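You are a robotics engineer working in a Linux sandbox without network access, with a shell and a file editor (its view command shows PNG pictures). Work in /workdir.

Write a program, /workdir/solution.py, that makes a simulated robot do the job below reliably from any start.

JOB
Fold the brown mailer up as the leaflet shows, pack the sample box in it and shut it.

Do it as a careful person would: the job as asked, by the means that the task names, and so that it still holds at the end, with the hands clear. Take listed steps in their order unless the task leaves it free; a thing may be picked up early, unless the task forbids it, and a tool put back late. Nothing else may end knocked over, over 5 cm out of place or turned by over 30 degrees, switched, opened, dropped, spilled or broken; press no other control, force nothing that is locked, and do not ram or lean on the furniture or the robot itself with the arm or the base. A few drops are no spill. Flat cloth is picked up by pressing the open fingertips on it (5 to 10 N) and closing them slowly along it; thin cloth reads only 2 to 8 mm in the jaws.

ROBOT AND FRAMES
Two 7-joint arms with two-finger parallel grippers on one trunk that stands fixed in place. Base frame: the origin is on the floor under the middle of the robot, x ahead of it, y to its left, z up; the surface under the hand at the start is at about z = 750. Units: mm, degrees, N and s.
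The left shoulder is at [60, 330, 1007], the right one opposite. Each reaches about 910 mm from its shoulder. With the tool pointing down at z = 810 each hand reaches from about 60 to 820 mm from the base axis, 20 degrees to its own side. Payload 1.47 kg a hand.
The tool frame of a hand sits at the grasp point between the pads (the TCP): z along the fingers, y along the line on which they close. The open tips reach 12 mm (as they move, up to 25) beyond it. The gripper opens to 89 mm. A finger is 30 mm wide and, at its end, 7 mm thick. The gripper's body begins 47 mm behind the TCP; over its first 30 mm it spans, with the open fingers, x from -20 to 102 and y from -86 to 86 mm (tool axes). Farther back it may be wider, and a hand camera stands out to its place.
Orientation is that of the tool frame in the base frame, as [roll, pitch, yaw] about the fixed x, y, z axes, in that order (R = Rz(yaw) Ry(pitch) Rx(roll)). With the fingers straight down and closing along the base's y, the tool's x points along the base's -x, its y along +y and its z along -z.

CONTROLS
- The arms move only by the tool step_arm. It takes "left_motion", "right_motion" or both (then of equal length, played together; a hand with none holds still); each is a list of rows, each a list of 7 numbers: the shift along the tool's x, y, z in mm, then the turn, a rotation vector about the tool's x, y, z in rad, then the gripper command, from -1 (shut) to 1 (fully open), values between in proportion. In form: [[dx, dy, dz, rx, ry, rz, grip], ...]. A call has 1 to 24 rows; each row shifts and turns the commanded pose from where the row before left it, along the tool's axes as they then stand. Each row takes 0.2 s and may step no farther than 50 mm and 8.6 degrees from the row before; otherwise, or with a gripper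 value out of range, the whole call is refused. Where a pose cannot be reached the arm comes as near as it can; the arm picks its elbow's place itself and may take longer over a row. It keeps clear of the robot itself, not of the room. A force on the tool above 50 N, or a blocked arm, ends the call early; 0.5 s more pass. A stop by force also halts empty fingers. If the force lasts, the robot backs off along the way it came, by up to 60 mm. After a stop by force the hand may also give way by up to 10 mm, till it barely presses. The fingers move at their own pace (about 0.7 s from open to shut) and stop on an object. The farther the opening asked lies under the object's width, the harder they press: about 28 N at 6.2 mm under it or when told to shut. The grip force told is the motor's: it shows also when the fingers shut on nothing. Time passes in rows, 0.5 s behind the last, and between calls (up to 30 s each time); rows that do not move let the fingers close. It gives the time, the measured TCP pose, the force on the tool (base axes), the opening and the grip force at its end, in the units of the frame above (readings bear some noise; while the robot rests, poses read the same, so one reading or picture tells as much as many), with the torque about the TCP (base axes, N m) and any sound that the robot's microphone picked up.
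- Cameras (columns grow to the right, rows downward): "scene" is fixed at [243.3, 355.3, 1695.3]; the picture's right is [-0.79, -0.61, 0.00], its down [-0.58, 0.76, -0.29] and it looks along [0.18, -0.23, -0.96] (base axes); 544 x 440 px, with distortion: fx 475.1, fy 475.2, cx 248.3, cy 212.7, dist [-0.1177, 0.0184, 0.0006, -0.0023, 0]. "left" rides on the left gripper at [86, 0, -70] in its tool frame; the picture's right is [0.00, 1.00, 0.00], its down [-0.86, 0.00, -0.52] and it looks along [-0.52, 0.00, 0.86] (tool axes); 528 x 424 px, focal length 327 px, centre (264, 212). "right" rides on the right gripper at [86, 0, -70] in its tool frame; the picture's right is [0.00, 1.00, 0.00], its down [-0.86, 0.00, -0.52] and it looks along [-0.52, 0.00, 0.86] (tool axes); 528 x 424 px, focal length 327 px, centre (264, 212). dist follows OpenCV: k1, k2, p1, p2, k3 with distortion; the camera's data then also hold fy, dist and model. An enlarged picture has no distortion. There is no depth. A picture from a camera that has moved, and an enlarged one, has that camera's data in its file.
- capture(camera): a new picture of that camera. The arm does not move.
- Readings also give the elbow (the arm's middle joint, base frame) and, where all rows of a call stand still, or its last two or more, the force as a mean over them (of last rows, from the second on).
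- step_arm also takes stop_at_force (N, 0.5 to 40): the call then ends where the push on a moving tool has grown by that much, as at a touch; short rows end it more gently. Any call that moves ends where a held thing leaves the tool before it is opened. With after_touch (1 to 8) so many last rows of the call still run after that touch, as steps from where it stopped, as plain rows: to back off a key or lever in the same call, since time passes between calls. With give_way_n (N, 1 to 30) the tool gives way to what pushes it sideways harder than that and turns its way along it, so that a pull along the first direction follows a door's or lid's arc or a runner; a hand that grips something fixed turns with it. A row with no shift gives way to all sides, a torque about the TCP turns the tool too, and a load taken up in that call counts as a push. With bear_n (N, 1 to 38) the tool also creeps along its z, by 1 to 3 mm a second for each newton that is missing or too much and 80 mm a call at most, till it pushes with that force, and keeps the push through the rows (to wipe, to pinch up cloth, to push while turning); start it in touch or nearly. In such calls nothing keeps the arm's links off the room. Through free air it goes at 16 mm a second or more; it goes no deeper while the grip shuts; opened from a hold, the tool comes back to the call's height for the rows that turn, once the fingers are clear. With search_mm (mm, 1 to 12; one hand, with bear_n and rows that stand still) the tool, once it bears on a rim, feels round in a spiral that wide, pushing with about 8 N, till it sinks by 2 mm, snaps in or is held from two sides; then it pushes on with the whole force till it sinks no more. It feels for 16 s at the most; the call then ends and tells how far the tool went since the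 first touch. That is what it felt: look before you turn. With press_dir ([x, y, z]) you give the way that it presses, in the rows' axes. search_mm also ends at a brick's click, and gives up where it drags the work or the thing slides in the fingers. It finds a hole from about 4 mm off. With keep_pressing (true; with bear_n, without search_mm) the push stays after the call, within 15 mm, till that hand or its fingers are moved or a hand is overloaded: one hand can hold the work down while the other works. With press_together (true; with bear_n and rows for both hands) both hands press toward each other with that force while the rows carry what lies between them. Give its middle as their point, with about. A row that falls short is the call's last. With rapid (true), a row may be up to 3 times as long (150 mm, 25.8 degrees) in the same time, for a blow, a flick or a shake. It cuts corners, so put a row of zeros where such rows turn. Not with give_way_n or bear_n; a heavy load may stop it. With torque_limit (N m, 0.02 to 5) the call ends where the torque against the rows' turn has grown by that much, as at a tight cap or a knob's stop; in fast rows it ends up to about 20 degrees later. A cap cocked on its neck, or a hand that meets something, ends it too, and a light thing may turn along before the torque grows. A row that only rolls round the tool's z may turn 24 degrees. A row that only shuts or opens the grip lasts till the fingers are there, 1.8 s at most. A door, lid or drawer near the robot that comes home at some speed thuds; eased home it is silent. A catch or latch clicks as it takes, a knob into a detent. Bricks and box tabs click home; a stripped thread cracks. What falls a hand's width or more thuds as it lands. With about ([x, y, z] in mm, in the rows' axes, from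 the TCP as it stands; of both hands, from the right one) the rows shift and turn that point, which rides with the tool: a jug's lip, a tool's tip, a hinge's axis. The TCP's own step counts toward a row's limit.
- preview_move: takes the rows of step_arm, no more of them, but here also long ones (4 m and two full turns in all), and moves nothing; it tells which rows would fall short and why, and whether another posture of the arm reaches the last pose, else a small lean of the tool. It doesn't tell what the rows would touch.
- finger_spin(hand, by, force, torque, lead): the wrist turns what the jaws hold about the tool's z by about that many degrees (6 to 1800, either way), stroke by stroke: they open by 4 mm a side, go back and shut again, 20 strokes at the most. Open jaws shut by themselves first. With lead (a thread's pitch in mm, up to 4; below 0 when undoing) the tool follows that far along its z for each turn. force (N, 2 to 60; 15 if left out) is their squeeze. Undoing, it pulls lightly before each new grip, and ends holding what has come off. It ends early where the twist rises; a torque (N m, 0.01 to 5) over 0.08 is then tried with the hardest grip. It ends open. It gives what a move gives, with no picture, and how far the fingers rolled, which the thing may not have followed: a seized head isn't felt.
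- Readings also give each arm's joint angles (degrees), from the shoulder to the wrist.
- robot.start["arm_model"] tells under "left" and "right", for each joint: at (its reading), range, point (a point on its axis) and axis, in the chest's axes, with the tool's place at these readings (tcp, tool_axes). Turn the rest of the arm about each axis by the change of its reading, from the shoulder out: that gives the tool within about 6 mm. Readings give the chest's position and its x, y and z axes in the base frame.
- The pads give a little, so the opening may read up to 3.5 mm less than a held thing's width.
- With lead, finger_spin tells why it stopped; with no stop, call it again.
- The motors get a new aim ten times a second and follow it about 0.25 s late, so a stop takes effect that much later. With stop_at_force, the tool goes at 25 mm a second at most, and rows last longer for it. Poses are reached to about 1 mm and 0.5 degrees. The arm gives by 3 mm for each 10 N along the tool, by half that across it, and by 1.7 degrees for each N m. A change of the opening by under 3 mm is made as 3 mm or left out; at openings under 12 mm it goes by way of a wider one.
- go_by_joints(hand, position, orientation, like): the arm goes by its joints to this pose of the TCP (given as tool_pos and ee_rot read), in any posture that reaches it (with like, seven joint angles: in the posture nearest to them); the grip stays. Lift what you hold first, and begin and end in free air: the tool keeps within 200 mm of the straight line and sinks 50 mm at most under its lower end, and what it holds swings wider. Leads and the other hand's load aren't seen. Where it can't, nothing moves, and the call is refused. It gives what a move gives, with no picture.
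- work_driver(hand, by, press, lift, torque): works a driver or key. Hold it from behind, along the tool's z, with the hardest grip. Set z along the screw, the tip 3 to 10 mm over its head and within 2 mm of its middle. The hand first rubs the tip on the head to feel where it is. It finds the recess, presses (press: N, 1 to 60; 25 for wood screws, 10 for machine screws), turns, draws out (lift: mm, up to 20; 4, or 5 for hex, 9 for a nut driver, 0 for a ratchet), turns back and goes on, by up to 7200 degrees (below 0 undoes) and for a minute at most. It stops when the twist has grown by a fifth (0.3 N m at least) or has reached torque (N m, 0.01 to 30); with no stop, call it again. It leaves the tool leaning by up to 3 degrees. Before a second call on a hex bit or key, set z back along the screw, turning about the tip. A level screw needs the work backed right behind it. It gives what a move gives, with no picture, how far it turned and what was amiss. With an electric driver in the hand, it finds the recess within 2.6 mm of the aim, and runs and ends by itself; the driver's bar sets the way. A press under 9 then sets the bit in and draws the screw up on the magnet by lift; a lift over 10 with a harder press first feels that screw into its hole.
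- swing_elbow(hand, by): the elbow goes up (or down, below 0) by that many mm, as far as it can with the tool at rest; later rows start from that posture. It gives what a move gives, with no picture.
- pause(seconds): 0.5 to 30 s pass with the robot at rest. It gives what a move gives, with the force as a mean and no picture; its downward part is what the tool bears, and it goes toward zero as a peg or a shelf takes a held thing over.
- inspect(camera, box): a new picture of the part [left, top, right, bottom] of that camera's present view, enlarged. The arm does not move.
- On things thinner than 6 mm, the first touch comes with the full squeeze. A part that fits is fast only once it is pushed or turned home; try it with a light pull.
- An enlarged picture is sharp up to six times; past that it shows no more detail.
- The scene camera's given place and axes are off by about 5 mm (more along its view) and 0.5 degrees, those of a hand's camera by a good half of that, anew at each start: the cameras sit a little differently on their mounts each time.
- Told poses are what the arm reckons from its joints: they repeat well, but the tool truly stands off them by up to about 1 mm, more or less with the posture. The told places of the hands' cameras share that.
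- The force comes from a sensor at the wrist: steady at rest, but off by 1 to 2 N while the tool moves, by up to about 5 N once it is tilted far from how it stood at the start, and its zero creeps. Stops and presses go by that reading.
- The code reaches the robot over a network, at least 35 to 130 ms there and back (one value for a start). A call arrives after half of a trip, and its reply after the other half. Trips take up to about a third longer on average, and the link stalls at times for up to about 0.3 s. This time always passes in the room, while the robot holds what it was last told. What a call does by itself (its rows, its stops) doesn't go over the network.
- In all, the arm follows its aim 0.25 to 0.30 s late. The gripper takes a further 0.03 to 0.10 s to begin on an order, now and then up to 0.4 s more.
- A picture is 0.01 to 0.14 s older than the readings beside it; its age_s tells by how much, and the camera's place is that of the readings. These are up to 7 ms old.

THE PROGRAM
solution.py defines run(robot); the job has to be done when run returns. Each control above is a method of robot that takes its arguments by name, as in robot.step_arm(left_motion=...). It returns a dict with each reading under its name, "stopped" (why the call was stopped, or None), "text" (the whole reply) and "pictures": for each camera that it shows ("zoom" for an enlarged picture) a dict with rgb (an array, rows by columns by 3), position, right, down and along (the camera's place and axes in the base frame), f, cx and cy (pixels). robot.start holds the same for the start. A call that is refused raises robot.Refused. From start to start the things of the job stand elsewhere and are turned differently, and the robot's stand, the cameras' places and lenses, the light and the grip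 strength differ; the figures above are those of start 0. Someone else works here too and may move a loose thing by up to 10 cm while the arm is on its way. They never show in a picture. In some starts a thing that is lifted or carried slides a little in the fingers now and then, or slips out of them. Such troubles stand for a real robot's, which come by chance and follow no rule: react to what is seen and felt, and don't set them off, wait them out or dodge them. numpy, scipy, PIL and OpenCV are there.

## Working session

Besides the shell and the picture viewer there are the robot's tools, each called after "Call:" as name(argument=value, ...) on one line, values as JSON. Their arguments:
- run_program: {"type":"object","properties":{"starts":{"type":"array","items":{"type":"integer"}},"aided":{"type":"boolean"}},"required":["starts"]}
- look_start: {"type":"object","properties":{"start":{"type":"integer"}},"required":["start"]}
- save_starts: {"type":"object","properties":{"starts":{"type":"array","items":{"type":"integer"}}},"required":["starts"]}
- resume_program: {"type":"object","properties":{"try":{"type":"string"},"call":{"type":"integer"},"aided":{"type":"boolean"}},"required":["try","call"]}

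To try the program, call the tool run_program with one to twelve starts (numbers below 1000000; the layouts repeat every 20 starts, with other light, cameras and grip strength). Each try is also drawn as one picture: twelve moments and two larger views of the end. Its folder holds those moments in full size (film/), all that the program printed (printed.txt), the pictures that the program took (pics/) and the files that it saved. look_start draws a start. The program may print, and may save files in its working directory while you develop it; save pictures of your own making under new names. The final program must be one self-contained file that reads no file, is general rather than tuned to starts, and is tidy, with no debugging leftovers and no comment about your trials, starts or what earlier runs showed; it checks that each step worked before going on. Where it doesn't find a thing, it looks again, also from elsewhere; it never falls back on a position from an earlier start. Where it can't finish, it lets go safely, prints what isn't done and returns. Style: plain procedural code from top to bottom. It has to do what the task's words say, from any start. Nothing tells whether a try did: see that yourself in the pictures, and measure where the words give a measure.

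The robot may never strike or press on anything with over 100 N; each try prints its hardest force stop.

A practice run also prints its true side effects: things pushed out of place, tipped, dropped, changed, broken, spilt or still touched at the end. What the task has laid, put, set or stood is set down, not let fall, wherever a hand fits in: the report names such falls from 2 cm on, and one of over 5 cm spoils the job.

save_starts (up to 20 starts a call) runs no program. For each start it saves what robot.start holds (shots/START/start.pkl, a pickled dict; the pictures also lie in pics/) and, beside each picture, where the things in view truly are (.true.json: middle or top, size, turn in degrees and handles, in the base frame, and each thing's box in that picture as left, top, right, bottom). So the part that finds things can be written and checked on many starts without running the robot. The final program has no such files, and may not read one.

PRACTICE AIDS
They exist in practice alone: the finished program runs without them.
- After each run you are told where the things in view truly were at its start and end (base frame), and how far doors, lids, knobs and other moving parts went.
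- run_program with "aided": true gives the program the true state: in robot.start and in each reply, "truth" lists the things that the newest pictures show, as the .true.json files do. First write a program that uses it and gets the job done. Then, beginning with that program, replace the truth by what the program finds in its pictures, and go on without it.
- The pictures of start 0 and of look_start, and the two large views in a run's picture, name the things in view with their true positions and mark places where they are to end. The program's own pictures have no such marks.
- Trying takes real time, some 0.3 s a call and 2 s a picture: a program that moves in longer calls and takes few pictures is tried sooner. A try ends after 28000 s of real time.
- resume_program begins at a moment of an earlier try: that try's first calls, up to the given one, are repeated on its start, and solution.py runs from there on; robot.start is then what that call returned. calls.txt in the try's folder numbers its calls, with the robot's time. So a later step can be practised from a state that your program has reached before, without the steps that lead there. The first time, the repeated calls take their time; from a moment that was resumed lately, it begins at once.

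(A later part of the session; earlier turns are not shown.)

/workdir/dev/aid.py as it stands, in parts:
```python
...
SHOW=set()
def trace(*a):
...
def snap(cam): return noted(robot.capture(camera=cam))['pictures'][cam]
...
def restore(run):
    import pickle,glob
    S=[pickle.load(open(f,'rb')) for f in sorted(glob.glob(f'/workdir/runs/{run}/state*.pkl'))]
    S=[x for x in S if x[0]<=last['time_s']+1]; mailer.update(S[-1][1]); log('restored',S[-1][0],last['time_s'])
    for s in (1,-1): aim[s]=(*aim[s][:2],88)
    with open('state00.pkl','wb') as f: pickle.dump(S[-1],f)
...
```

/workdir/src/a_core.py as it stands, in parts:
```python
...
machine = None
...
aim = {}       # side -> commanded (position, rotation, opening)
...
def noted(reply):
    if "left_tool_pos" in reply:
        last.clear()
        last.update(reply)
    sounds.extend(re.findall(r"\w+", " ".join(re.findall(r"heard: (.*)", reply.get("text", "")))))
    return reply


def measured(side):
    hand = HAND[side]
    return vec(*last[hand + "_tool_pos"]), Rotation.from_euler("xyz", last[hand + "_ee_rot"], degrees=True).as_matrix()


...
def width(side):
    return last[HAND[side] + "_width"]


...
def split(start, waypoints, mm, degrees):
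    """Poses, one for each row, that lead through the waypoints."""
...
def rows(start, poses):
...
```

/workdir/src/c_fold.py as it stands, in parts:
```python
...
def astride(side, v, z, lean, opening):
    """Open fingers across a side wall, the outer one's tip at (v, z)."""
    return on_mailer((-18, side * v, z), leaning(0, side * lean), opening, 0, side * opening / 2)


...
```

View /workdir/runs/074_start73/film.png

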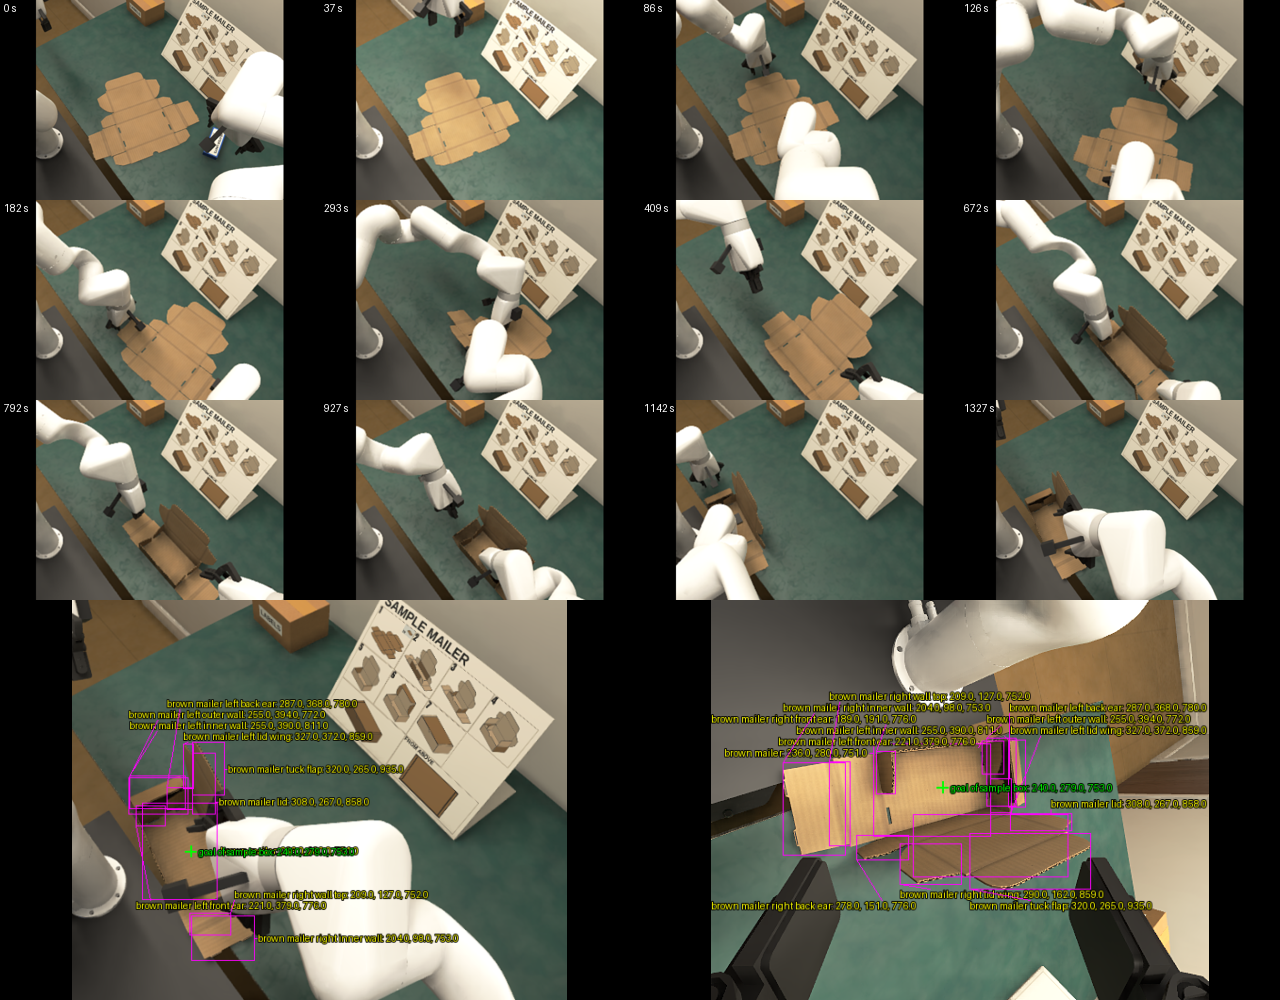

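```bash
cd /workdir; awk '$2>925 && $2<962' runs/074_start73/calls.txt | tr '\n' ';'; awk '$1>925 && $1<962' runs/074_start73/joints.txt | cut -c1-70; grep -h "rolled" runs/07[04]*/log.txt runs/069*/log.txt | grep -o "rolled [0-9.]*\|[lr]O=[0-9]* [lr]W=[0-9]* [lr]I=[0-9]* \|B=[0-9]* " | tr '\n' ' ' | sed 's/rolled/\n/g' | awk '{print $1,$2,$(NF-2),$(NF-1),$NF}' | sort | uniq -c | sort -k2 -n | tail -8; cat dev/show.py | head -20
```

```text
424 926.7 s step_arm;425 928.4 s step_arm;426 930.4 s go_by_joints;427 932.4 s step_arm;428 934.4 s step_arm;429 938.2 s step_arm;430 943.6 s step_arm;431 945.5 s step_arm;432 947.1 s pause;433 949.0 s step_arm;434 950.6 s step_arm;435 952.0 s step_arm;436 955.0 s step_arm;437 956.2 s step_arm;438 958.2 s step_arm;439 960.0 s step_arm;926.7 356 173 878 | 24 -23 -10 159 39 42 -104 | 3 366 1297 | 361 -18 7
928.4 356 173 1036 | 19 -36 -8 143 27 68 -86 | -62 380 1274 | 361 -18 
930.4 357 170 1035 | 79 -91 -64 152 -33 58 -132 | 53 627 1027 | 361 -1
932.4 358 170 1036 | 79 -90 -64 152 -33 58 -132 | 52 627 1027 | 361 -1
934.4 357 171 859 | 74 -87 -100 160 -55 43 -147 | 30 626 1012 | 361 -1
938.2 359 114 818 | 91 -83 -111 157 -69 28 -137 | 113 622 1023 | 361 -
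943.6 360 80 792 | 134 -48 -95 140 -64 56 -95 | 251 454 1199 | 361 -18
945.5 360 83 790 | 133 -48 -95 141 -64 55 -95 | 249 457 1199 | 361 -17
947.1 360 82 790 | 134 -48 -95 141 -64 55 -94 | 250 455 1199 | 361 -17
949.0 360 83 790 | 133 -48 -95 141 -64 55 -94 | 250 455 1199 | 361 -18
950.6 360 83 790 | 134 -48 -95 141 -64 55 -94 | 250 454 1199 | 361 -19
952.0 360 83 790 | 134 -48 -95 141 -64 56 -94 | 250 454 1199 | 361 -18
955.0 358 91 797 | 131 -48 -93 142 -62 56 -96 | 243 462 1201 | 360 -16
956.2 360 91 799 | 131 -48 -93 141 -62 57 -96 | 242 461 1202 | 360 -22
958.2 360 90 799 | 131 -48 -93 141 -62 57 -96 | 242 461 1202 | 358 -23
960.0 360 92 798 | 130 -48 -93 141 -62 57 -97 | 242 462 1202 | 358 -22
# usage: python dev/show.py RUN look... : crops with overlay of the fitted state
import sys
exec(open('/workdir/dev/off.py').read())
d=sorted(glob.glob('/workdir/runs/'+sys.argv[1]+'*'),key=len)[0]; ims=[]
for n in sys.argv[2:]:
    raw=n.endswith('r'); n=int(n.rstrip('r'))
    L=pickle.load(open(f'{d}/look{n:02d}.pkl','rb')); mailer.update(pickle.load(open(f'{d}/state{n:02d}.pkl','rb'))[1])
    for v in L['views']:
        v=sorted_by_colour(v); px=project(v,corners(mailer),mailer); c=np.clip((px.min(0)+px.max(0))/2,(170,140),(358,284)).astype(int)
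        im=cv2.resize(v['rgb'][:,:,::-1],None,fx=2,fy=2,interpolation=cv2.INTER_CUBIC) if raw else overlay(v,2)
        ims.append(im[2*c[1]-280:2*c[1]+280,2*c[0]-340:2*c[0]+340])
while len(ims)%2: ims.append(ims[0]*0)
cv2.imwrite('/tmp/v.png',np.vstack([np.hstack(ims[i:i+2]) for i in range(0,len(ims),2)]))awk: cmd. line:1: (FILENAME=- FNR=1) fatal: attempt to access field -2
```

```bash
cd /workdir; dev/mk <<'E'
restore('074_start73')
SHOW.update({'lO','lW','lI','B','F','lBE','lFE','lG'})
keys = ((128, 25, 55, 85), (100, 32, 55, 80), (100, 35, 45, 60), (100, 32, 30, 48), (100, 25, 15, 42), (100, 14, 5, 36), (100, 8, 0, 30))
path = [astride(1, *key) for key in keys]
aim[1]=path[0]; aim[-1]=(*aim[-1][:2],0)
P=split(aim[1],path[1:],5,4)
trace('start',len(P))
for i in range(0,len(P),2):
    part=P[i:i+2]
    rep=noted(machine.step_arm(left_motion=rows(aim[1],part))); aim[1]=part[-1]
    trace('row',i,width(1),'/%.0f'%part[-1][2],measured(1)[0]-part[-1][0])
    if i in (4,8,12): snap('right'); snap('left')
E
```

```text
(no output)
```

Call:
resume_program(try="074_start73", call=429, aided=true)

```text
start 73: the program ran to its end; ended at 953 s after 17 calls; force stops 0; side effects: pk mailer is still touched; pk mailer left side is still touched; pk mailer left inner is still touched; picture: runs/075_start73/film.png
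truly, at the start (base frame, mm): brown mailer middle [385.0, 144.0, 751.0], turned -17.0 degrees; sample box middle [545.0, -68.0, 763.0], turned -155.0 degrees; brown mailer inside top [386.0, 148.0, 753.0], turned -17.0 degrees; brown mailer right front ear middle [476.0, 31.0, 751.0], turned to -0.0 degrees (shut 90.0, open 0.0); brown mailer front wall middle [361.0, 64.0, 751.0], turned to 0.0 degrees (shut 90.0, open 0.0); brown mailer right outer wall middle [504.0, 108.0, 751.0], turned to -0.0 degrees (shut 90.0, open 0.0); brown mailer right wall top middle [533.0, 99.0, 751.0], turned to 0.0 degrees (shut 90.0, open 0.0); brown mailer right inner wall middle [561.0, 91.0, 751.0], turned to 0.0 degrees (shut 90.0, open 0.0); brown mailer tuck flap middle [454.0, 376.0, 751.0], turned to -0.0 degrees (shut 90.0, open 0.0); brown mailer left lid wing middle [331.0, 333.0, 751.0], turned to 0.0 degrees (shut 90.0, open 0.0); brown mailer left front ear middle [247.0, 100.0, 751.0], turned to -0.0 degrees (shut 90.0, open 0.0); brown mailer right back ear middle [523.0, 188.0, 751.0], turned to 0.0 degrees (shut 90.0, open 0.0)
truly, at the end (base frame, mm): brown mailer middle [379.0, -1.0, 751.0], turned -89.0 degrees; brown mailer left front ear middle [346.0, 92.0, 776.0], turned to 94.7 degrees (shut 90.0, open 0.0); brown mailer left inner wall middle [377.0, 80.0, 780.0], turned to 56.6 degrees (shut 90.0, open 0.0); brown mailer left outer wall middle [377.0, 97.0, 778.0], turned to 90.5 degrees (shut 90.0, open 0.0); brown mailer left wall top middle [377.0, 94.0, 804.0], turned to 98.7 degrees (shut 90.0, open 0.0); brown mailer front wall middle [323.0, -2.0, 778.0], turned to 91.4 degrees (shut 90.0, open 0.0); brown mailer right front ear middle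 [349.0, -93.0, 776.0], turned to 96.8 degrees (shut 90.0, open 0.0); brown mailer back wall middle [436.0, 0.0, 778.0], turned to 87.9 degrees (shut 90.0, open 0.0); brown mailer left lid wing middle [437.0, 106.0, 861.0], turned to 0.2 degrees (shut 90.0, open 0.0); brown mailer right outer wall middle [381.0, -126.0, 752.0], turned to 0.1 degrees (shut 90.0, open 0.0); brown mailer lid middle [439.0, 0.0, 859.0], turned to 0.5 degrees (shut 90.0, open 0.0); brown mailer right lid wing middle [440.0, -106.0, 861.0], turned to 0.1 degrees (shut 90.0, open 0.0); brown mailer tuck flap middle [441.0, 0.0, 937.0], turned to -0.0 degrees (shut 90.0, open 0.0); leaflet middle [761.0, 176.0, 883.0], turned -92.0 degrees
truly, parts that move: brown mailer right front ear turns from 90 (shut) to 0 (open) degrees: -0 at the start, -58.9 to 162.5 on the way, 96.8 at the end; brown mailer front wall turns from 90 (shut) to 0 (open) degrees: 0 at the start, 0 to 154.9 on the way, 91.4 at the end; brown mailer right outer wall turns from 90 (shut) to 0 (open) degrees: -0 at the start, -0 to 0.5 on the way, 0.1 at the end; brown mailer right wall top turns from 90 (shut) to 0 (open) degrees: 0 at the start, -0.8 to 0.4 on the way, -0.7 at the end; brown mailer right inner wall turns from 90 (shut) to 0 (open) degrees: 0 at the start, 0 to 0.9 on the way, 0.6 at the end; brown mailer tuck flap turns from 90 (shut) to 0 (open) degrees: -0 at the start, -0 to -0 on the way, -0 at the end; brown mailer left lid wing turns from 90 (shut) to 0 (open) degrees: 0 at the start, 0 to 0.5 on the way, 0.2 at the end; brown mailer left front ear turns from 90 (shut) to 0 (open) degrees: -0 at the start, -58.9 to 162 on the way, 94.7 at the end
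```

```bash
cd /workdir; cat $(ls -d runs/* | tail -1)/log.txt | cut -c1-230; ls $(ls -d runs/* | tail -1)/pics
```

```text
restored 841.7 938.2
938s start 22 d1,0,-0,0|F=92 B=88 lO=51 lW=43 lI=17 lFE=96 lBE=96|R-1.0,-0.6,25.3
939s row 0 85.2 /83 [-0.6  0.2  0.5] d1,0,-0,0|F=92 B=88 lO=53 lW=43 lI=17 lFE=96 lBE=96|L-0.8,1.1,0.1 R-1.0,-0.6,25.4
940s row 2 82.5 /82 [-0.3  0.3  0. ] d1,0,-0,0|F=92 B=88 lO=69 lW=43 lI=17 lFE=96 lBE=96|L-0.7,1.8,0.5 R-0.9,-1.0,25.4
942s row 4 79.5 /80 [-0.7  0.6  0.1] d1,0,-0,0|F=92 B=88 lO=87 lW=43 lI=17 lFE=96 lBE=96|L0.1,2.5,-0.9 R-1.0,-0.7,25.4
943s row 6 66.9 /67 [-0.3  0.   0.3] d1,0,-0,0|F=92 B=88 lO=89 lW=44 lI=17 lFE=97 lBE=96|L-0.7,1.6,1.2 R-0.9,-0.5,25.4
944s row 8 56.7 /57 [-0.1  0.4  0.5] d1,0,-0,0|F=92 B=88 lO=88 lW=53 lI=19 lFE=97 lBE=96|L-0.5,0.7,0.8 R-0.9,-1.0,25.3
946s row 10 51.3 /51 [-0.2  0.6 -0.1] d1,0,-0,0|F=92 B=88 lO=89 lW=63 lI=22 lFE=97 lBE=96|L-0.6,0.3,1.3 R-0.8,-0.6,25.2
947s row 12 45.3 /46 [-0.3 -0.2  0.8] d1,0,-0,0|F=91 B=88 lO=90 lW=70 lI=29 lFE=97 lBE=96|L-1.4,0.0,1.9 R-0.7,0.0,24.9
949s row 14 42.3 /44 [-0.3  0.2  0.2] d1,0,-0,0|F=91 B=88 lO=91 lW=85 lI=29 lFE=97 lBE=96|L-0.4,0.0,2.0 R-0.8,-0.3,25.1
950s row 16 39.6 /40 [-0.4  0.1  0.4] d1,0,-0,0|F=91 B=88 lO=91 lW=98 lI=29 lFE=97 lBE=95|L-0.1,-0.7,1.9 R-0.8,-0.4,25.1
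952s row 18 36.3 /36 [-0.6 -0.2  1. ] d1,0,-0,0|F=91 B=88 lO=90 lW=99 lI=43 lFE=96 lBE=94|L-0.9,0.2,2.9 R-0.3,-0.1,24.8
952s row 20 29.1 /30 [-0.2  0.5  1.2] d1,0,-0,0|F=91 B=88 lO=90 lW=99 lI=57 lFE=95 lBE=93|L-0.7,1.2,3.6 R-0.8,-0.5,25.4
488_right.json
488_right.png
489_left.json
489_left.png
492_right.json
492_right.png
493_left.json
493_left.png
496_right.json
496_right.png
497_left.json
497_left.png
```

```bash
cd /workdir; dev/mk <<'E'
restore('074_start73')
SHOW.update({'lO','lW','lI','B'})
keys = ((128, 25, 55, 85), (100, 32, 55, 80), (100, 35, 45, 60), (100, 32, 30, 48), (100, 25, 15, 42), (100, 14, 5, 36), (100, 8, 0, 30))
path = [astride(1, *key) for key in keys]
aim[1]=path[0]; aim[-1]=(*aim[-1][:2],0)
P=split(aim[1],path[1:],5,4)
P=[(p[0],p[1],P[max(i-2,0)][2]) for i,p in enumerate(P)]
for part in (P[:13],P[13:]):
    rep=noted(machine.step_arm(left_motion=rows(aim[1],part))); aim[1]=part[-1]
    trace('row',width(1),'/%.0f'%part[-1][2],measured(1)[0]-part[-1][0])
E
```

```text
(no output)
```

Call:
resume_program(try="074_start73", call=429, aided=true)

```text
start 73: the program ran to its end; ended at 944 s after 2 calls; force stops 0; side effects: pk mailer is still touched; pk mailer left side is still touched; pk mailer left inner is still touched; picture: runs/076_start73/film.png
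truly, at the start (base frame, mm): brown mailer middle [385.0, 144.0, 751.0], turned -17.0 degrees; sample box middle [545.0, -68.0, 763.0], turned -155.0 degrees; brown mailer inside top [386.0, 148.0, 753.0], turned -17.0 degrees; brown mailer right front ear middle [476.0, 31.0, 751.0], turned to -0.0 degrees (shut 90.0, open 0.0); brown mailer front wall middle [361.0, 64.0, 751.0], turned to 0.0 degrees (shut 90.0, open 0.0); brown mailer right outer wall middle [504.0, 108.0, 751.0], turned to -0.0 degrees (shut 90.0, open 0.0); brown mailer right wall top middle [533.0, 99.0, 751.0], turned to 0.0 degrees (shut 90.0, open 0.0); brown mailer right inner wall middle [561.0, 91.0, 751.0], turned to 0.0 degrees (shut 90.0, open 0.0); brown mailer tuck flap middle [454.0, 376.0, 751.0], turned to -0.0 degrees (shut 90.0, open 0.0); brown mailer left lid wing middle [331.0, 333.0, 751.0], turned to 0.0 degrees (shut 90.0, open 0.0); brown mailer left front ear middle [247.0, 100.0, 751.0], turned to -0.0 degrees (shut 90.0, open 0.0); brown mailer right back ear middle [523.0, 188.0, 751.0], turned to 0.0 degrees (shut 90.0, open 0.0)
truly, at the end (base frame, mm): brown mailer middle [379.0, -1.0, 751.0], turned -89.0 degrees; sample box middle [400.0, -407.0, 763.0], turned -90.0 degrees; brown mailer inside top [383.0, -1.0, 753.0], turned -89.0 degrees; brown mailer left inner wall middle [377.0, 82.0, 797.0], turned to 126.5 degrees (shut 90.0, open 0.0); brown mailer left front ear middle [346.0, 91.0, 776.0], turned to 96.5 degrees (shut 90.0, open 0.0); brown mailer left outer wall middle [377.0, 100.0, 778.0], turned to 83.8 degrees (shut 90.0, open 0.0); brown mailer left wall top middle [377.0, 104.0, 808.0], turned to 1.1 degrees (shut 90.0, open 0.0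); brown mailer front wall middle [323.0, -2.0, 778.0], turned to 91.6 degrees (shut 90.0, open 0.0); brown mailer left back ear middle [409.0, 91.0, 776.0], turned to 98.6 degrees (shut 90.0, open 0.0); brown mailer back wall middle [435.0, 0.0, 778.0], turned to 91.4 degrees (shut 90.0, open 0.0); brown mailer right front ear middle [349.0, -93.0, 776.0], turned to 96.8 degrees (shut 90.0, open 0.0); brown mailer right back ear middle [411.0, -93.0, 776.0], turned to 95.1 degrees (shut 90.0, open 0.0); brown mailer left lid wing middle [430.0, 106.0, 861.0], turned to 0.2 degrees (shut 90.0, open 0.0); brown mailer lid middle [432.0, 0.0, 859.0], turned to 0.4 degrees (shut 90.0, open 0.0); brown mailer right outer wall middle [381.0, -126.0, 752.0], turned to 0.1 degrees (shut 90.0, open 0.0); brown mailer right lid wing middle [434.0, -106.0, 861.0], turned to 0.1 degrees (shut 90.0, open 0.0)
truly, parts that move: brown mailer right front ear turns from 90 (shut) to 0 (open) degrees: -0 at the start, -0 to 96.8 on the way, 96.8 at the end; brown mailer front wall turns from 90 (shut) to 0 (open) degrees: 0 at the start, 0 to 91.6 on the way, 91.6 at the end; brown mailer right outer wall turns from 90 (shut) to 0 (open) degrees: -0 at the start, -0 to 0.1 on the way, 0.1 at the end; brown mailer right wall top turns from 90 (shut) to 0 (open) degrees: 0 at the start, 0 to 0 on the way, 0 at the end; brown mailer right inner wall turns from 90 (shut) to 0 (open) degrees: 0 at the start, 0 to 0 on the way, 0 at the end; brown mailer tuck flap turns from 90 (shut) to 0 (open) degrees: -0 at the start, -0 to -0 on the way, -0 at the end; brown mailer left lid wing turns from 90 (shut) to 0 (open) degrees: 0 at the start, 0 to 0.2 on the way, 0.2 at the end; brown mailer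 left front ear turns from 90 (shut) to 0 (open) degrees: -0 at the start, -0 to 96.5 on the way, 96.5 at the end
```

```bash
cd /workdir; cat $(ls -d runs/* | tail -1)/log.txt | cut -c1-230
```

```text
restored 841.7 938.2
941s row 62.4 /54 [-0.1  4.8 -0.8] d1,0,-0,0|B=88 lO=66 lW=56 lI=36|L-1.3,12.4,1.2 R-0.8,-1.1,25.8
944s row 46.8 /36 [ 0.2 -3.2  6. ] d1,0,-0,0|B=91 lO=84 lW=1 lI=126|L-2.6,-2.1,13.2 R-1.0,-1.6,25.7
```

```bash
cd /workdir && ls && wc -l src/* && cat src/a_core.py
```

```text
__pycache__
bak
dev
pics
runs
shots
solution.py
src
start0
tab.py
  346 src/a_core.py
  284 src/b_see.py
  209 src/b_tplace.py
  250 src/c_fold.py
   94 src/d_lid.py
   92 src/e_main.py
 1275 total
"""Fold the mailer, pack the sample box in it and shut it.

Lengths are in mm, angles in degrees. A side is 1 (left) or -1 (right). A waypoint is a hand's position, rotation
and opening. The mailer's frame has its origin under the middle of the base, u toward the lid and v to the left.
"""
import itertools
import re

import cv2
import numpy as np
from scipy.ndimage import minimum_filter1d
from scipy.optimize import least_squares
from scipy.spatial.transform import Rotation

HAND = {1: "left", -1: "right"}
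CARD = 2.8           # the card's thickness
TABLE_HEIGHT = 750

machine = None
last = {}      # the newest readings
aim = {}       # side -> commanded (position, rotation, opening)
holding = {}   # side -> (force at rest, force to press with), while that hand holds the mailer down
sounds = []    # all that the microphone has picked up
seen = []      # the pictures of the latest look at the mailer
mailer = {}    # the middle of its base (x, y, z), its yaw, the angle of each crease, and each hand camera's six errors


class Trouble(Exception):
    """A step that did not work."""


# ---------------------------------------------------------------- geometry

def vec(*values):
    return np.array(values, float)


def unit(v):
    return v / np.linalg.norm(v)


def cos(degrees):
    return np.cos(np.radians(degrees))


def sin(degrees):
    return np.sin(np.radians(degrees))


def turn(axis, degrees):
    return Rotation.from_euler(axis, degrees, degrees=True).as_matrix()


def wrap(degrees):
    return (degrees + 180) % 360 - 180


def tip(opening):
    """How far the fingertips stand beyond the TCP."""
    return np.sqrt(55 ** 2 - (opening / 2 - 8.9) ** 2) - 30.04


def leaning(forward, left, camera=180):
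    """A tool that points down, its body leaning by these angles, its camera at this bearing."""
    z = -unit(vec(sin(forward) / cos(forward), sin(left) / cos(left), 1))
    x = vec(cos(camera), sin(camera), 0)
    x = unit(x - z * (x @ z))
    return np.column_stack([x, np.cross(z, x), z])


def placed(point, rotation, opening, x=0.0, y=0.0):
    """The waypoint that brings the spot (x, y) of the fingertips' plane to a point of the base frame."""
    return point - rotation @ vec(x, y, tip(opening)), rotation, opening


def origin():
    return vec(mailer["x"], mailer["y"], mailer["z"])


def on_mailer(point, rotation, opening, x=0.0, y=0.0):
    """As placed, with point and rotation in the mailer's frame."""
    frame = turn("z", mailer["yaw"])
    return placed(origin() + frame @ np.asarray(point, float), frame @ rotation, opening, x, y)


def in_mailer(point):
    return turn("z", mailer["yaw"]).T @ (point - origin())


# ---------------------------------------------------------------- moving

def noted(reply):
    if "left_tool_pos" in reply:
        last.clear()
        last.update(reply)
    sounds.extend(re.findall(r"\w+", " ".join(re.findall(r"heard: (.*)", reply.get("text", "")))))
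    return reply


def measured(side):
    hand = HAND[side]
    return vec(*last[hand + "_tool_pos"]), Rotation.from_euler("xyz", last[hand + "_ee_rot"], degrees=True).as_matrix()


def fingertip(side, x=0.0, y=0.0):
    position, rotation = measured(side)
    return position + rotation @ vec(x, y, tip(aim[side][2]))


def force(side):
    return vec(*last.get(HAND[side] + "_mean force", last[HAND[side] + "_wrist_force"]))


def width(side):
    return last[HAND[side] + "_width"]


def wait(seconds):
    noted(machine.pause(seconds=seconds))


def split(start, waypoints, mm, degrees):
    """Poses, one for each row, that lead through the waypoints."""
    poses = []
    for end in waypoints:
        swing = Rotation.from_matrix(start[1].T @ end[1]).as_rotvec()
        count = int(np.ceil(max(np.linalg.norm(end[0] - start[0]) / mm, np.degrees(np.linalg.norm(swing)) / degrees, 1) - 1e-6))
        for part in np.arange(1, count + 1) / count:
            poses.append((start[0] + part * (end[0] - start[0]),
                          start[1] @ Rotation.from_rotvec(part * swing).as_matrix(),
                          start[2] + part * (end[2] - start[2])))
        start = end
    return poses


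def rows(start, poses):
    result = []
    for pose in poses:
        shift = start[1].T @ (pose[0] - start[0])
        swing = Rotation.from_matrix(start[1].T @ pose[1]).as_rotvec()
        result.append([float(value) for value in (*shift, *swing, np.clip(pose[2] / 44.35 - 1, -1, 1))])
        start = pose
    return result


def go(side, *waypoints, mm=30, degrees=8, rest=0, **options):
    """Move one hand through the waypoints. Tells whether it stopped at the force that the options ask for."""
    poses = split(aim[side], waypoints, mm, degrees)
    poses += poses[-1:] * rest
    jolts = 0
    while poses:
        reply = noted(machine.step_arm(**{HAND[side] + "_motion": rows(aim[side], poses[:24])}, **options))
        stopped = reply["stopped"]
        if not stopped and "out of reach" not in reply["text"]:
            aim[side] = poses[:24][-1]
            poses = poses[24:]
            continue
        row = re.search(r"row (\d+)", stopped or reply["text"])
        done = min(int(row.group(1)), len(poses)) if row else 1
        aim[side] = (*measured(side), poses[done - 1][2])
        trace("stop", stopped or [l for l in reply["text"].split("\n") if "out of reach" in l])
        if not stopped:
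            raise Trouble(f"the {HAND[side]} hand cannot reach its pose")
        if "as much as was asked" not in stopped and "left the tool" not in stopped:
            jolts += 1
            if jolts > 1 or f"({HAND[side]} hand)" in stopped or -side not in holding:    # a holding hand may be jolted once
                raise Trouble(f"the {HAND[side]} hand ran into something")
        if -side in holding:    # any stop makes the other hand give way
            wait(1)
            aim[-side] = (*measured(-side), aim[-side][2])
            press(-side)
        if "as much as was asked" in stopped:
            return True
        poses = split(aim[side], poses[done:done + 1], mm, degrees) + poses[done + 1:]
    return False


def go_together(poses, **options):
    """Move the hands through their poses, one for each row."""
    for first in range(0, max(map(len, poses.values())), 24):
        reply = noted(machine.step_arm(**{HAND[side] + "_motion": rows(aim[side], poses[side][first:first + 24]) for side in poses}, **options))
        if reply["stopped"] or "out of reach" in reply["text"]:
            trace("stop", reply["stopped"] or [l for l in reply["text"].split("\n") if "out of reach" in l])
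            aim.update({side: (*measured(side), aim[side][2]) for side in poses})
            raise Trouble("the hands cannot move together")
        aim.update({side: poses[side][first:first + 24][-1] for side in poses})


def shifted(side, shift, opening=None):
    position, rotation, now = aim[side]
    return position + np.asarray(shift, float), rotation, now if opening is None else opening


def insist(side, waypoint):
    """Go to a waypoint against a springy load, making up for what the arm gives."""
    at_rest = force(side)
    go(side, waypoint, mm=6, rest=2)
    for _ in range(4):
        missing = waypoint[0] - measured(side)[0]
        if np.linalg.norm(missing) < 1 or np.linalg.norm(force(side) - at_rest) > 20:
            return
        go(side, shifted(side, missing), mm=3, rest=2)


def set_opening(side, opening):
    go(side, shifted(side, (0, 0, 0), opening), rest=3)


def kinematics(side, joints):
    """The tool's position and rotation at these joint angles, and how they change with each angle."""
    model = machine.start["arm_model"][HAND[side]]
    shift, rotation, points, axes = vec(*last["chest position"]), np.array(last["chest axes"]).T, [], []
    for point, axis, change in zip(np.array(model["point"]), np.array(model["axis"]), np.radians(joints - model["at"])):
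        points.append(shift + rotation @ point)
        axes.append(rotation @ axis)
        step = cv2.Rodrigues(axis * change)[0]
        shift, rotation = shift + rotation @ (point - step @ point), rotation @ step
    position = shift + rotation @ model["tcp"]
    rates = np.hstack([np.cross(axes, position - points) / 1000, axes]).T
    return position, rotation @ np.array(model["tool_axes"]).T, rates


def solve(side, joints, pose, tries):
    """The joint angles next to the given ones that reach a pose, or None."""
    for _ in range(tries):
        position, rotation, rates = kinematics(side, joints)
        error = np.r_[(pose[0] - position) / 1000, Rotation.from_matrix(pose[1] @ rotation.T).as_rotvec()]
        if np.abs(error).max() < 1e-3:
            return joints
        step = np.degrees(rates.T @ np.linalg.solve(rates @ rates.T + 1e-4 * np.eye(6), error))
        joints = joints + step * min(1, 20 / np.abs(step).max())
    return None


def posture_for(side, path):
    """The cost and the joint angles of the posture from which the arm follows a path most easily."""
    low, high = np.array(machine.start["arm_model"][HAND[side]]["range"]).T
    poses = split(path[0], path[1:], 40, 10)
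    best = np.inf, None
    bearing = np.degrees(np.arctan2(330 - side * path[0][0][1], path[0][0][0]))
    for swivel in (0, 20, 40, 60, 80, 100):
        first = solve(side, vec(bearing + swivel, -15 - swivel / 2, -swivel, 120, -swivel / 2, 70, -90), path[0], 60)
        if first is None:
            continue
        first[6] = wrap(first[6])
        track = [first]
        for pose in poses:
            track.append(solve(side, track[-1], pose, 8))
            if track[-1] is None:
                break
        else:
            margin = min((track - low).min(), (high - track).min())
            cost = 3 * max(20 - margin, 0) + 0.1 * np.abs(np.diff(track, axis=0)).sum() + 0.2 * abs(swivel - 40)
            if margin > 0 and cost < best[0]:
                best = cost, first
    return best


def overhead(side, waypoint):
    """The same pose, higher than anything of the job, and drawn in where the arm would be at full stretch."""
    position, rotation, opening = waypoint
    stretch = (position - 300 * rotation[:, 2])[:2] - vec(60, 330 * side)
    drawn_in = position[:2] - unit(stretch) * max(np.linalg.norm(stretch) - 630, 0)
    return vec(*drawn_in, max(position[2], mailer["z"] + 285)), rotation, opening


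def travel(side, *path):
    """Go by the joints, high above the table, to the start of a path, in a posture that suits all of the path."""
    position, rotation, opening = overhead(side, path[0])
    _, posture = posture_for(side, [overhead(side, path[0]), *path])
    if posture is None:
        raise Trouble(f"the {HAND[side]} hand cannot reach its work")
    if aim[side][0][2] < position[2] - 5:
        go(side, overhead(side, aim[side]), mm=45)
    angles = Rotation.from_matrix(rotation).as_euler("xyz", degrees=True)
    if np.linalg.norm(position - aim[side][0]) > 1 or not np.allclose(rotation, aim[side][1], atol=0.01):
        try:
            noted(machine.go_by_joints(hand=HAND[side], position=position.tolist(), orientation=angles.tolist(), like=posture.tolist()))
        except machine.Refused as refusal:
            raise Trouble(f"the {HAND[side]} hand finds no way to its work: {refusal}")
    aim[side] = position, rotation, aim[side][2]
    if opening != aim[side][2]:
        set_opening(side, opening)


def drawn_back(waypoint, back=0, up=0):
    position, rotation, opening = waypoint
    return position - back * rotation[:, 2] + vec(0, 0, up), rotation, opening


def approach(side, path, back=0, up=0):
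    """Come to the start of a path from this far back along the fingers, or from above, feeling for anything in the way."""
    travel(side, drawn_back(path[0], back, up), *path)
    go(side, drawn_back(path[0], back, up))
    if go(side, path[0], mm=5, rest=2, stop_at_force=7):
        raise Trouble(f"something is in the way of the {HAND[side]} hand")


def touch_down(side, depth=10):
    """Lower the hand till it feels the surface."""
    if not go(side, shifted(side, (0, 0, -depth)), mm=0.5, stop_at_force=3):
        raise Trouble(f"the {HAND[side]} hand finds no surface under it")


def press(side):
    """Bring a holding hand to its force."""
    at_rest, wanted = holding[side]
    for _ in range(12):
        felt = force(side) - at_rest
        step = (felt - vec(0, 0, wanted)) / vec(2.2, 2.2, 3.6)
        if np.abs(step).max() < 1.1 and felt[2] > 0.75 * wanted:
            return
        touching = felt[2] > 1.5
        go(side, shifted(side, step if touching else (0, 0, step[2])), mm=2 if touching else 0.8, rest=2)
    raise Trouble(f"the {HAND[side]} hand cannot hold the mailer down")


def hold(side, u, v, forward, outward, newtons=26, height=CARD, opening=0, camera=180):
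    """Hold the mailer down, the fingertips' lowest corner at (u, v, height)."""
    rotation = leaning(forward, side * outward, camera)
    corner = -np.sign(rotation[2, :2].round(3)) * (15, opening / 2 + 7)
    approach(side, [on_mailer((u, v, height + 3), rotation, opening, *corner)], up=60)
    holding[side] = force(side), newtons
    press(side)


def let_go(side):
    holding.pop(side, None)
    go(side, shifted(side, (0, 0, 12)), mm=4)
    go(side, shifted(side, (0, 0, 100)))


def recover(trouble):
    """Tell what went wrong and draw the hands back, the working one first."""
    print("Trouble:", trouble)
    trace("recover", trouble)
    for side in sorted(HAND, key=lambda side: side in holding):
        holding.pop(side, None)
        if aim[side][0][2] < mailer["z"] + 250:
            try:
                if last[HAND[side] + "_gripper_force"] > 5 and width(side) > 2:
                    set_opening(side, min(width(side) + 15, 88))
                go(side, shifted(side, -25 * aim[side][1][:, 2]), mm=5)
                go(side, shifted(side, -70 * aim[side][1][:, 2]), mm=15)
            except Trouble as further:
                print("Trouble:", further)
```

```bash
cd /workdir && cat src/c_fold.py
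```

```text
# ---------------------------------------------------------------- folding

FRONT = dict(bearing=180, aside=50, opening=60, camera=180, table=0)    # how the right hand meets the front edge


def edge_pose(flap, lead, lift, out, height, lean):
    """Both fingers' narrow sides at a flap's edge, one of them `lead` ahead of the other and `lift` above it."""
    outward = vec(cos(flap["bearing"]), sin(flap["bearing"]), 0)
    along = np.cross(vec(0, 0, 1), outward)
    span = flap["opening"] + 7
    across = unit(along * np.sqrt(span ** 2 - lead ** 2 - lift ** 2) - outward * lead + vec(0, 0, lift))
    z = -outward * sin(lean) - vec(0, 0, cos(lean))
    z = unit(z - across * (z @ across))
    x = np.cross(across, z)
    x *= np.sign(x @ vec(cos(flap["camera"]), sin(flap["camera"]), 0))
    point = outward * (flap["hinge"] + out) + along * flap["aside"] + vec(0, 0, flap["table"] + height)
    return on_mailer(point, np.column_stack([x, np.cross(z, x), z]), flap["opening"], -15 * np.sign(x @ outward))


def on_arc(flap, angle, radius, lean, below=0.0):
    """The fingers' tips on a flap's outer face, this far from its crease, when it stands at this angle."""
    out = radius * cos(angle) + CARD / 2 * sin(angle) - below * sin(lean)
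    height = radius * sin(angle) + CARD / 2 * (1 - cos(angle)) - below * cos(lean)
    return edge_pose(flap, 0, 0, out, height, lean)


def get_under(side, flap, holder, rest_of_path=()):
    """Get the fingers under a flat flap: one lifts its edge by friction, the other takes it over from lower down."""
    edge, bite = flap["length"], flap["bite"]
    outward = vec(cos(flap["bearing"]), sin(flap["bearing"]), 0)
    approach(side, [edge_pose(flap, 3, -1, edge + 9, 4, -2), *rest_of_path], up=60)
    touch_down(side)
    hold(-side, *holder)
    x = -15 * np.sign(aim[side][1][:, 0] @ turn("z", mailer["yaw"]) @ outward)
    flap["table"] = in_mailer(fingertip(side, x))[2] - 0.7
    go(side, edge_pose(flap, 3, -1, edge + 1.5 - bite, 0.5, -2), mm=2, rest=2)
    trace("push", flap["table"])
    go(side, edge_pose(flap, 3, 7, edge + 1 - bite, 4.5, -2),
       edge_pose(flap, -2.5, 7, edge + 1 - bite, 4.5, -2),
       edge_pose(flap, -2.5, 0, edge + 1 - bite, 1, -2),
       edge_pose(flap, 0, 0, edge - bite, 1, -2), mm=2, degrees=3, rest=2)
    trace("under")


def against(point, normal, rotation, opening=0):
    """The fingertips' foremost corner on a face of the mailer, given by a point and its outward normal."""
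    local = rotation.T @ normal
    return on_mailer(point, rotation, opening, -15 * np.sign(local[0]), -(opening / 2 + 7) * np.sign(local[1]))


def crease_back_wall():
    """Break the back wall's crease by raising the base. The blank afterwards rests on its lid, the base aslant."""
    flap = dict(FRONT, hinge=-56.5, length=166.2, bite=6.0)
    get_under(-1, flap, (98, 45, 22, 20, 26, CARD, 0, 90))
    for angle, radius in ((4, 161), (8, 162), (15, 163), (25, 165), (35, 166), (45, 166), (60, 166), (75, 166), (88, 166)):
        go(-1, on_arc(flap, angle, radius, -2, min(angle, 12)), mm=8, rest=2)
    trace("up")
    wait(5)
    go(-1, *[on_arc(flap, angle, 166, -2, 12) for angle in (75, 60, 45, 35)], mm=8, rest=2)
    go(-1, shifted(-1, (-10, 0, 0)), shifted(-1, (-10, 0, 100)))
    let_go(1)
    trace("creased")


def over_base(tilt, gap):
    """Shut fingers just above the middle of the base, when it is tilted by this angle."""
    normal = vec(sin(tilt), 0, cos(tilt))
    point = vec(56.5, 0, CARD / 2) + 70 * vec(-cos(tilt), 0, sin(tilt)) + (CARD / 2 + gap) * normal
    return against(point, normal, leaning(tilt - 10, 20, 0))


def crease_front_wall():
    """Break the front wall's crease, the left fingers backing the tilted base."""
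    tilt = mailer["base"]
    flap = dict(FRONT, aside=0, hinge=113 * cos(tilt) - 56.5, table=113 * sin(tilt))
    path = [on_arc(flap, angle, radius, -2, 14) for angle, radius in ((tilt - 10, 66), (tilt, 53), (60, 52), (80, 54), (100, 56), (115, 56))]
    approach(-1, path, up=60)
    approach(1, [over_base(tilt, 1)], back=60)
    go(-1, *path[1:], mm=3, rest=2)
    trace("bent")
    wait(5)
    go(-1, *path[-2::-1], mm=5)
    go(-1, shifted(-1, (0, -70, 60)))
    go(1, drawn_back(aim[1], 80), mm=10)
    trace("creased")


def tip_onto_base():
    path = [over_base(tilt, 3) for tilt in np.linspace(mailer["base"] + 4, 0, 6)]
    approach(1, path, back=60)
    go(1, *path, mm=3, rest=2)
    trace("tipped")
    let_go(1)


def fold_front_wall():
    """Fold the front wall so far over that it springs back to upright."""
    flap = dict(FRONT, hinge=56.5)
    path = [on_arc(flap, *key) for key in ((8, 62, -2, 6), (10, 48, -2, 6), (25, 47, -2, 6), (35, 47, -2, 6), (50, 47, -2, 6), (70, 49, -2, 6))]
    path += [on_arc(flap, angle, 44, 0) for angle in (90, 100, 110, 120, 130, 140, 155)]
    approach(-1, path, up=60)
    hold(1, 22, 45, 0, 30)
    go(-1, *path[1:-1], mm=5, rest=2)
    insist(-1, path[-1])
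    wait(25)
    trace("over")
    go(-1, *[on_arc(flap, angle, 44, 0) for angle in range(150, 79, -10)], mm=8)
    go(-1, shifted(-1, (-10, 0, 0)), shifted(-1, (-10, 0, 100)))
    let_go(1)


def behind_lid(angle, radius, v, forward, left):
    normal = vec(sin(angle), 0, -cos(angle))
    point = vec(56.5, v, CARD / 2) + radius * vec(cos(angle), 0, sin(angle)) + CARD / 2 * normal
    return against(point, normal, leaning(forward, left))


def fold_back_wall():
    """Fold the back wall so far over that it springs back to upright."""
    keys = ((20, 176, -135, -15, -52), (20, 176, -66, -15, -52), (45, 178, -62, 0, -55), (70, 180, -58, 5, -55), (90, 180, -55, 15, -50),
            (105, 160, -45, 25, -38), (120, 110, -35, 25, -22), (132, 44, -30, 24, -10), (140, 44, -30, 15, 0), (150, 44, -30, 15, 0))
    path = [behind_lid(*key) for key in keys]
    hold(1, 0, 180, 0, 15)
    approach(-1, path, up=60)
    go(-1, *path[1:-1], mm=15)
    insist(-1, path[-1])
    wait(25)
    trace("held")
    go(-1, *path[-2:2:-1], behind_lid(65, 190, -120, 5, -55), mm=15)
    let_go(1)


def behind_ear(side, end, angle, radius, forward, outward, hinge=(57.5, 94.5, 6)):
    """Shut fingers, low down, on the outer face of an ear (end: -1 front, 1 back) that is folded by this angle."""
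    normal = vec(end * cos(angle), side * sin(angle), 0)
    point = vec(hinge[0] * end, hinge[1] * side, 0) + radius * vec(-end * sin(angle), side * cos(angle), 0) + CARD / 2 * normal
    position, rotation, opening = against(point, normal, leaning(forward, side * outward))
    lowest = min((position + rotation @ vec(x, y, tip(0)))[2] for x in (-15, 15) for y in (-7, 7))
    return position + vec(0, 0, mailer["z"] + hinge[2] - lowest), rotation, opening


def fold_ear(side, end):
    if end > 0:
        keys = ((-45, 45, 0, 42), (0, 40, 0, 40), (50, 40, -12, 35), (75, 40, -20, 25), (90, 40, -24, 18), (125, 40, -22, 8), (162, 42, -22, 0))
    else:
        keys = ((-45, 42, -5, 10), (0, 40, -5, 10), (45, 42, -5, 10), (75, 48, 0, 10), (105, 28, 0, 5), (125, 33, 0, 0), (140, 40, 0, 0), (162, 42, 2, 0))
    path = [behind_ear(side, end, *key) for key in keys]
    clear = path[0][0] + turn("z", mailer["yaw"]) @ vec(25 * end, 0, 0), *path[0][1:]
    approach(side, [clear, *path], back=110)
    go(side, *path, mm=8, rest=2)
    trace("ear in")
    wait(10)
    go(side, *path[-2:2:-1], mm=8)
    go(side, drawn_back(path[3], 110), mm=20)


def fold_ears(side):
    hold(-side, 0, -180 * side, 0, 15)
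    if mailer[HAND[side] + " back ear"] < 60:
        fold_ear(side, 1)
    fold_ear(side, -1)
    let_go(-side)


def before_lid(angle):
    normal = vec(-sin(angle), 0, cos(angle))
    return against(vec(56.5, -40, CARD / 2) + 185 * vec(cos(angle), 0, sin(angle)) + CARD / 2 * normal, normal, leaning(-25, -10))


def set_walls():
    """Ease the front wall upright, and the back wall to just short of it, so that the sides pass the ears and the wings."""
    back = mailer["back wall"]
    hold(1, 0, 180, 0, 15)
    for start, end in ([on_mailer((u, -40, 35), leaning(0, 0), 0, -15) for u in (-85, -56)],
                       (behind_lid(back - 8, 185, -40, 0, -10), behind_lid(88, 185, -40, 0, -10)) if back < 87.5 else (before_lid(back + 8), before_lid(88))):
        approach(-1, [start, end], up=50)
        go(-1, end, mm=6, rest=3)
        trace("nudge")
        go(-1, start, mm=6)
    let_go(1)
    mailer["front wall"] = 90


def over_side(side, angle, radius, lean):
    """Shut fingers on the inner wall, bent over the upright outer wall by this angle."""
    normal = vec(0, side * cos(angle), sin(angle))
    point = vec(-20, 96 * side, 57) + radius * vec(0, -side * sin(angle), cos(angle)) + 3 * normal
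    return against(point + vec(7, 0, 0), normal + vec(-1e-3, 0, 0), leaning(0, side * lean, -90 * side))


def astride(side, v, z, lean, opening):
    """Open fingers across a side wall, the outer one's tip at (v, z)."""
    return on_mailer((-18, side * v, z), leaning(0, side * lean), opening, 0, side * opening / 2)


def raise_side(side):
    flap = dict(bearing=90 * side, hinge=98, length=114.7, aside=0, opening=53, camera=-90 * side, table=0, bite=4.0)
    get_under(side, flap, (-32, -15 * side, -3, 20), [on_arc(flap, 30, 113, 38), over_side(side, 30, 48, 30), over_side(side, 110, 36, 32)])
    for key in ((4, 111, 0, 7), (8, 112, 15, 10), (15, 113, 30, 12), (30, 113, 38, 15), (50, 100, 38, 0)):
        go(side, on_arc(flap, *key), mm=5, degrees=4)
    flap.update(opening=0, aside=20 * side)
    for key in ((65, 85, 35), (80, 80, 30), (92, 85, 30)):
        go(side, on_arc(flap, *key), mm=8)
    go(side, *[over_side(side, *key) for key in ((5, 46, 30), (30, 48, 30), (55, 48, 30), (70, 24, 32), (90, 34, 32), (110, 36, 32))], mm=8, rest=2)
    trace("prefold")
    wait(15)
    go(side, *[over_side(side, *key) for key in ((90, 34, 32), (70, 24, 32), (55, 48, 30), (30, 48, 30), (0, 48, 30))], mm=8)
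    go(side, shifted(side, (0, 50 * side, 10)), mm=8)
    trace("raised")


def roll_side(side):
    """Turn the inner wall down over the ears, lifting it at the end so that its tabs pass over the base."""
    keys = ((128, 25, 55, 85), (100, 32, 55, 80), (100, 35, 45, 60), (100, 32, 30, 48), (100, 25, 15, 42), (100, 14, 5, 36), (100, 8, 0, 30))
    path = [astride(side, *key) for key in keys]
    approach(side, path, back=70)
    go(side, *path[1:], mm=5, degrees=4, rest=2)
    trace("rolled", width(side))
    go(side, astride(side, 100, 12, 0, 24), astride(side, 99.5, 24, 0, 12), mm=1.5)


def press_tabs(side):
    """Pinch the double wall and bear down on it, which drives the tabs into their slots; then press its top level."""
    go(side, astride(side, 95, 24, 0, 0), mm=1.5, rest=3)
    trace("pinched", width(side))
    go(side, astride(side, 95, 11, 0, 0), mm=1, rest=3)
    trace("pushed")
    go(side, astride(side, 95, 15, 0, 0), astride(side, 110, 15, 0, 30), rest=3)
    trace("open")
    top = lambda z: on_mailer((-18, 94.7 * side, z), leaning(0, 0), 0)
    go(side, astride(side, 110, 70, 0, 30), mm=15)
    go(side, top(70), rest=3)
    go(side, top(59), mm=4)
    go(side, top(47), mm=1, rest=2)
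    trace("top")
    go(side, top(70), mm=4)


def close_side(side):
    """Raise a side, roll it over the ears and lock it."""
    if mailer[HAND[side] + " outer wall"] < 80:
        raise_side(side)
    else:
        hold(-side, -32, -15 * side, -3, 20)
    roll_side(side)
    let_go(-side)
    press_tabs(side)
    mailer[HAND[side] + " tabs pressed"] = True
```

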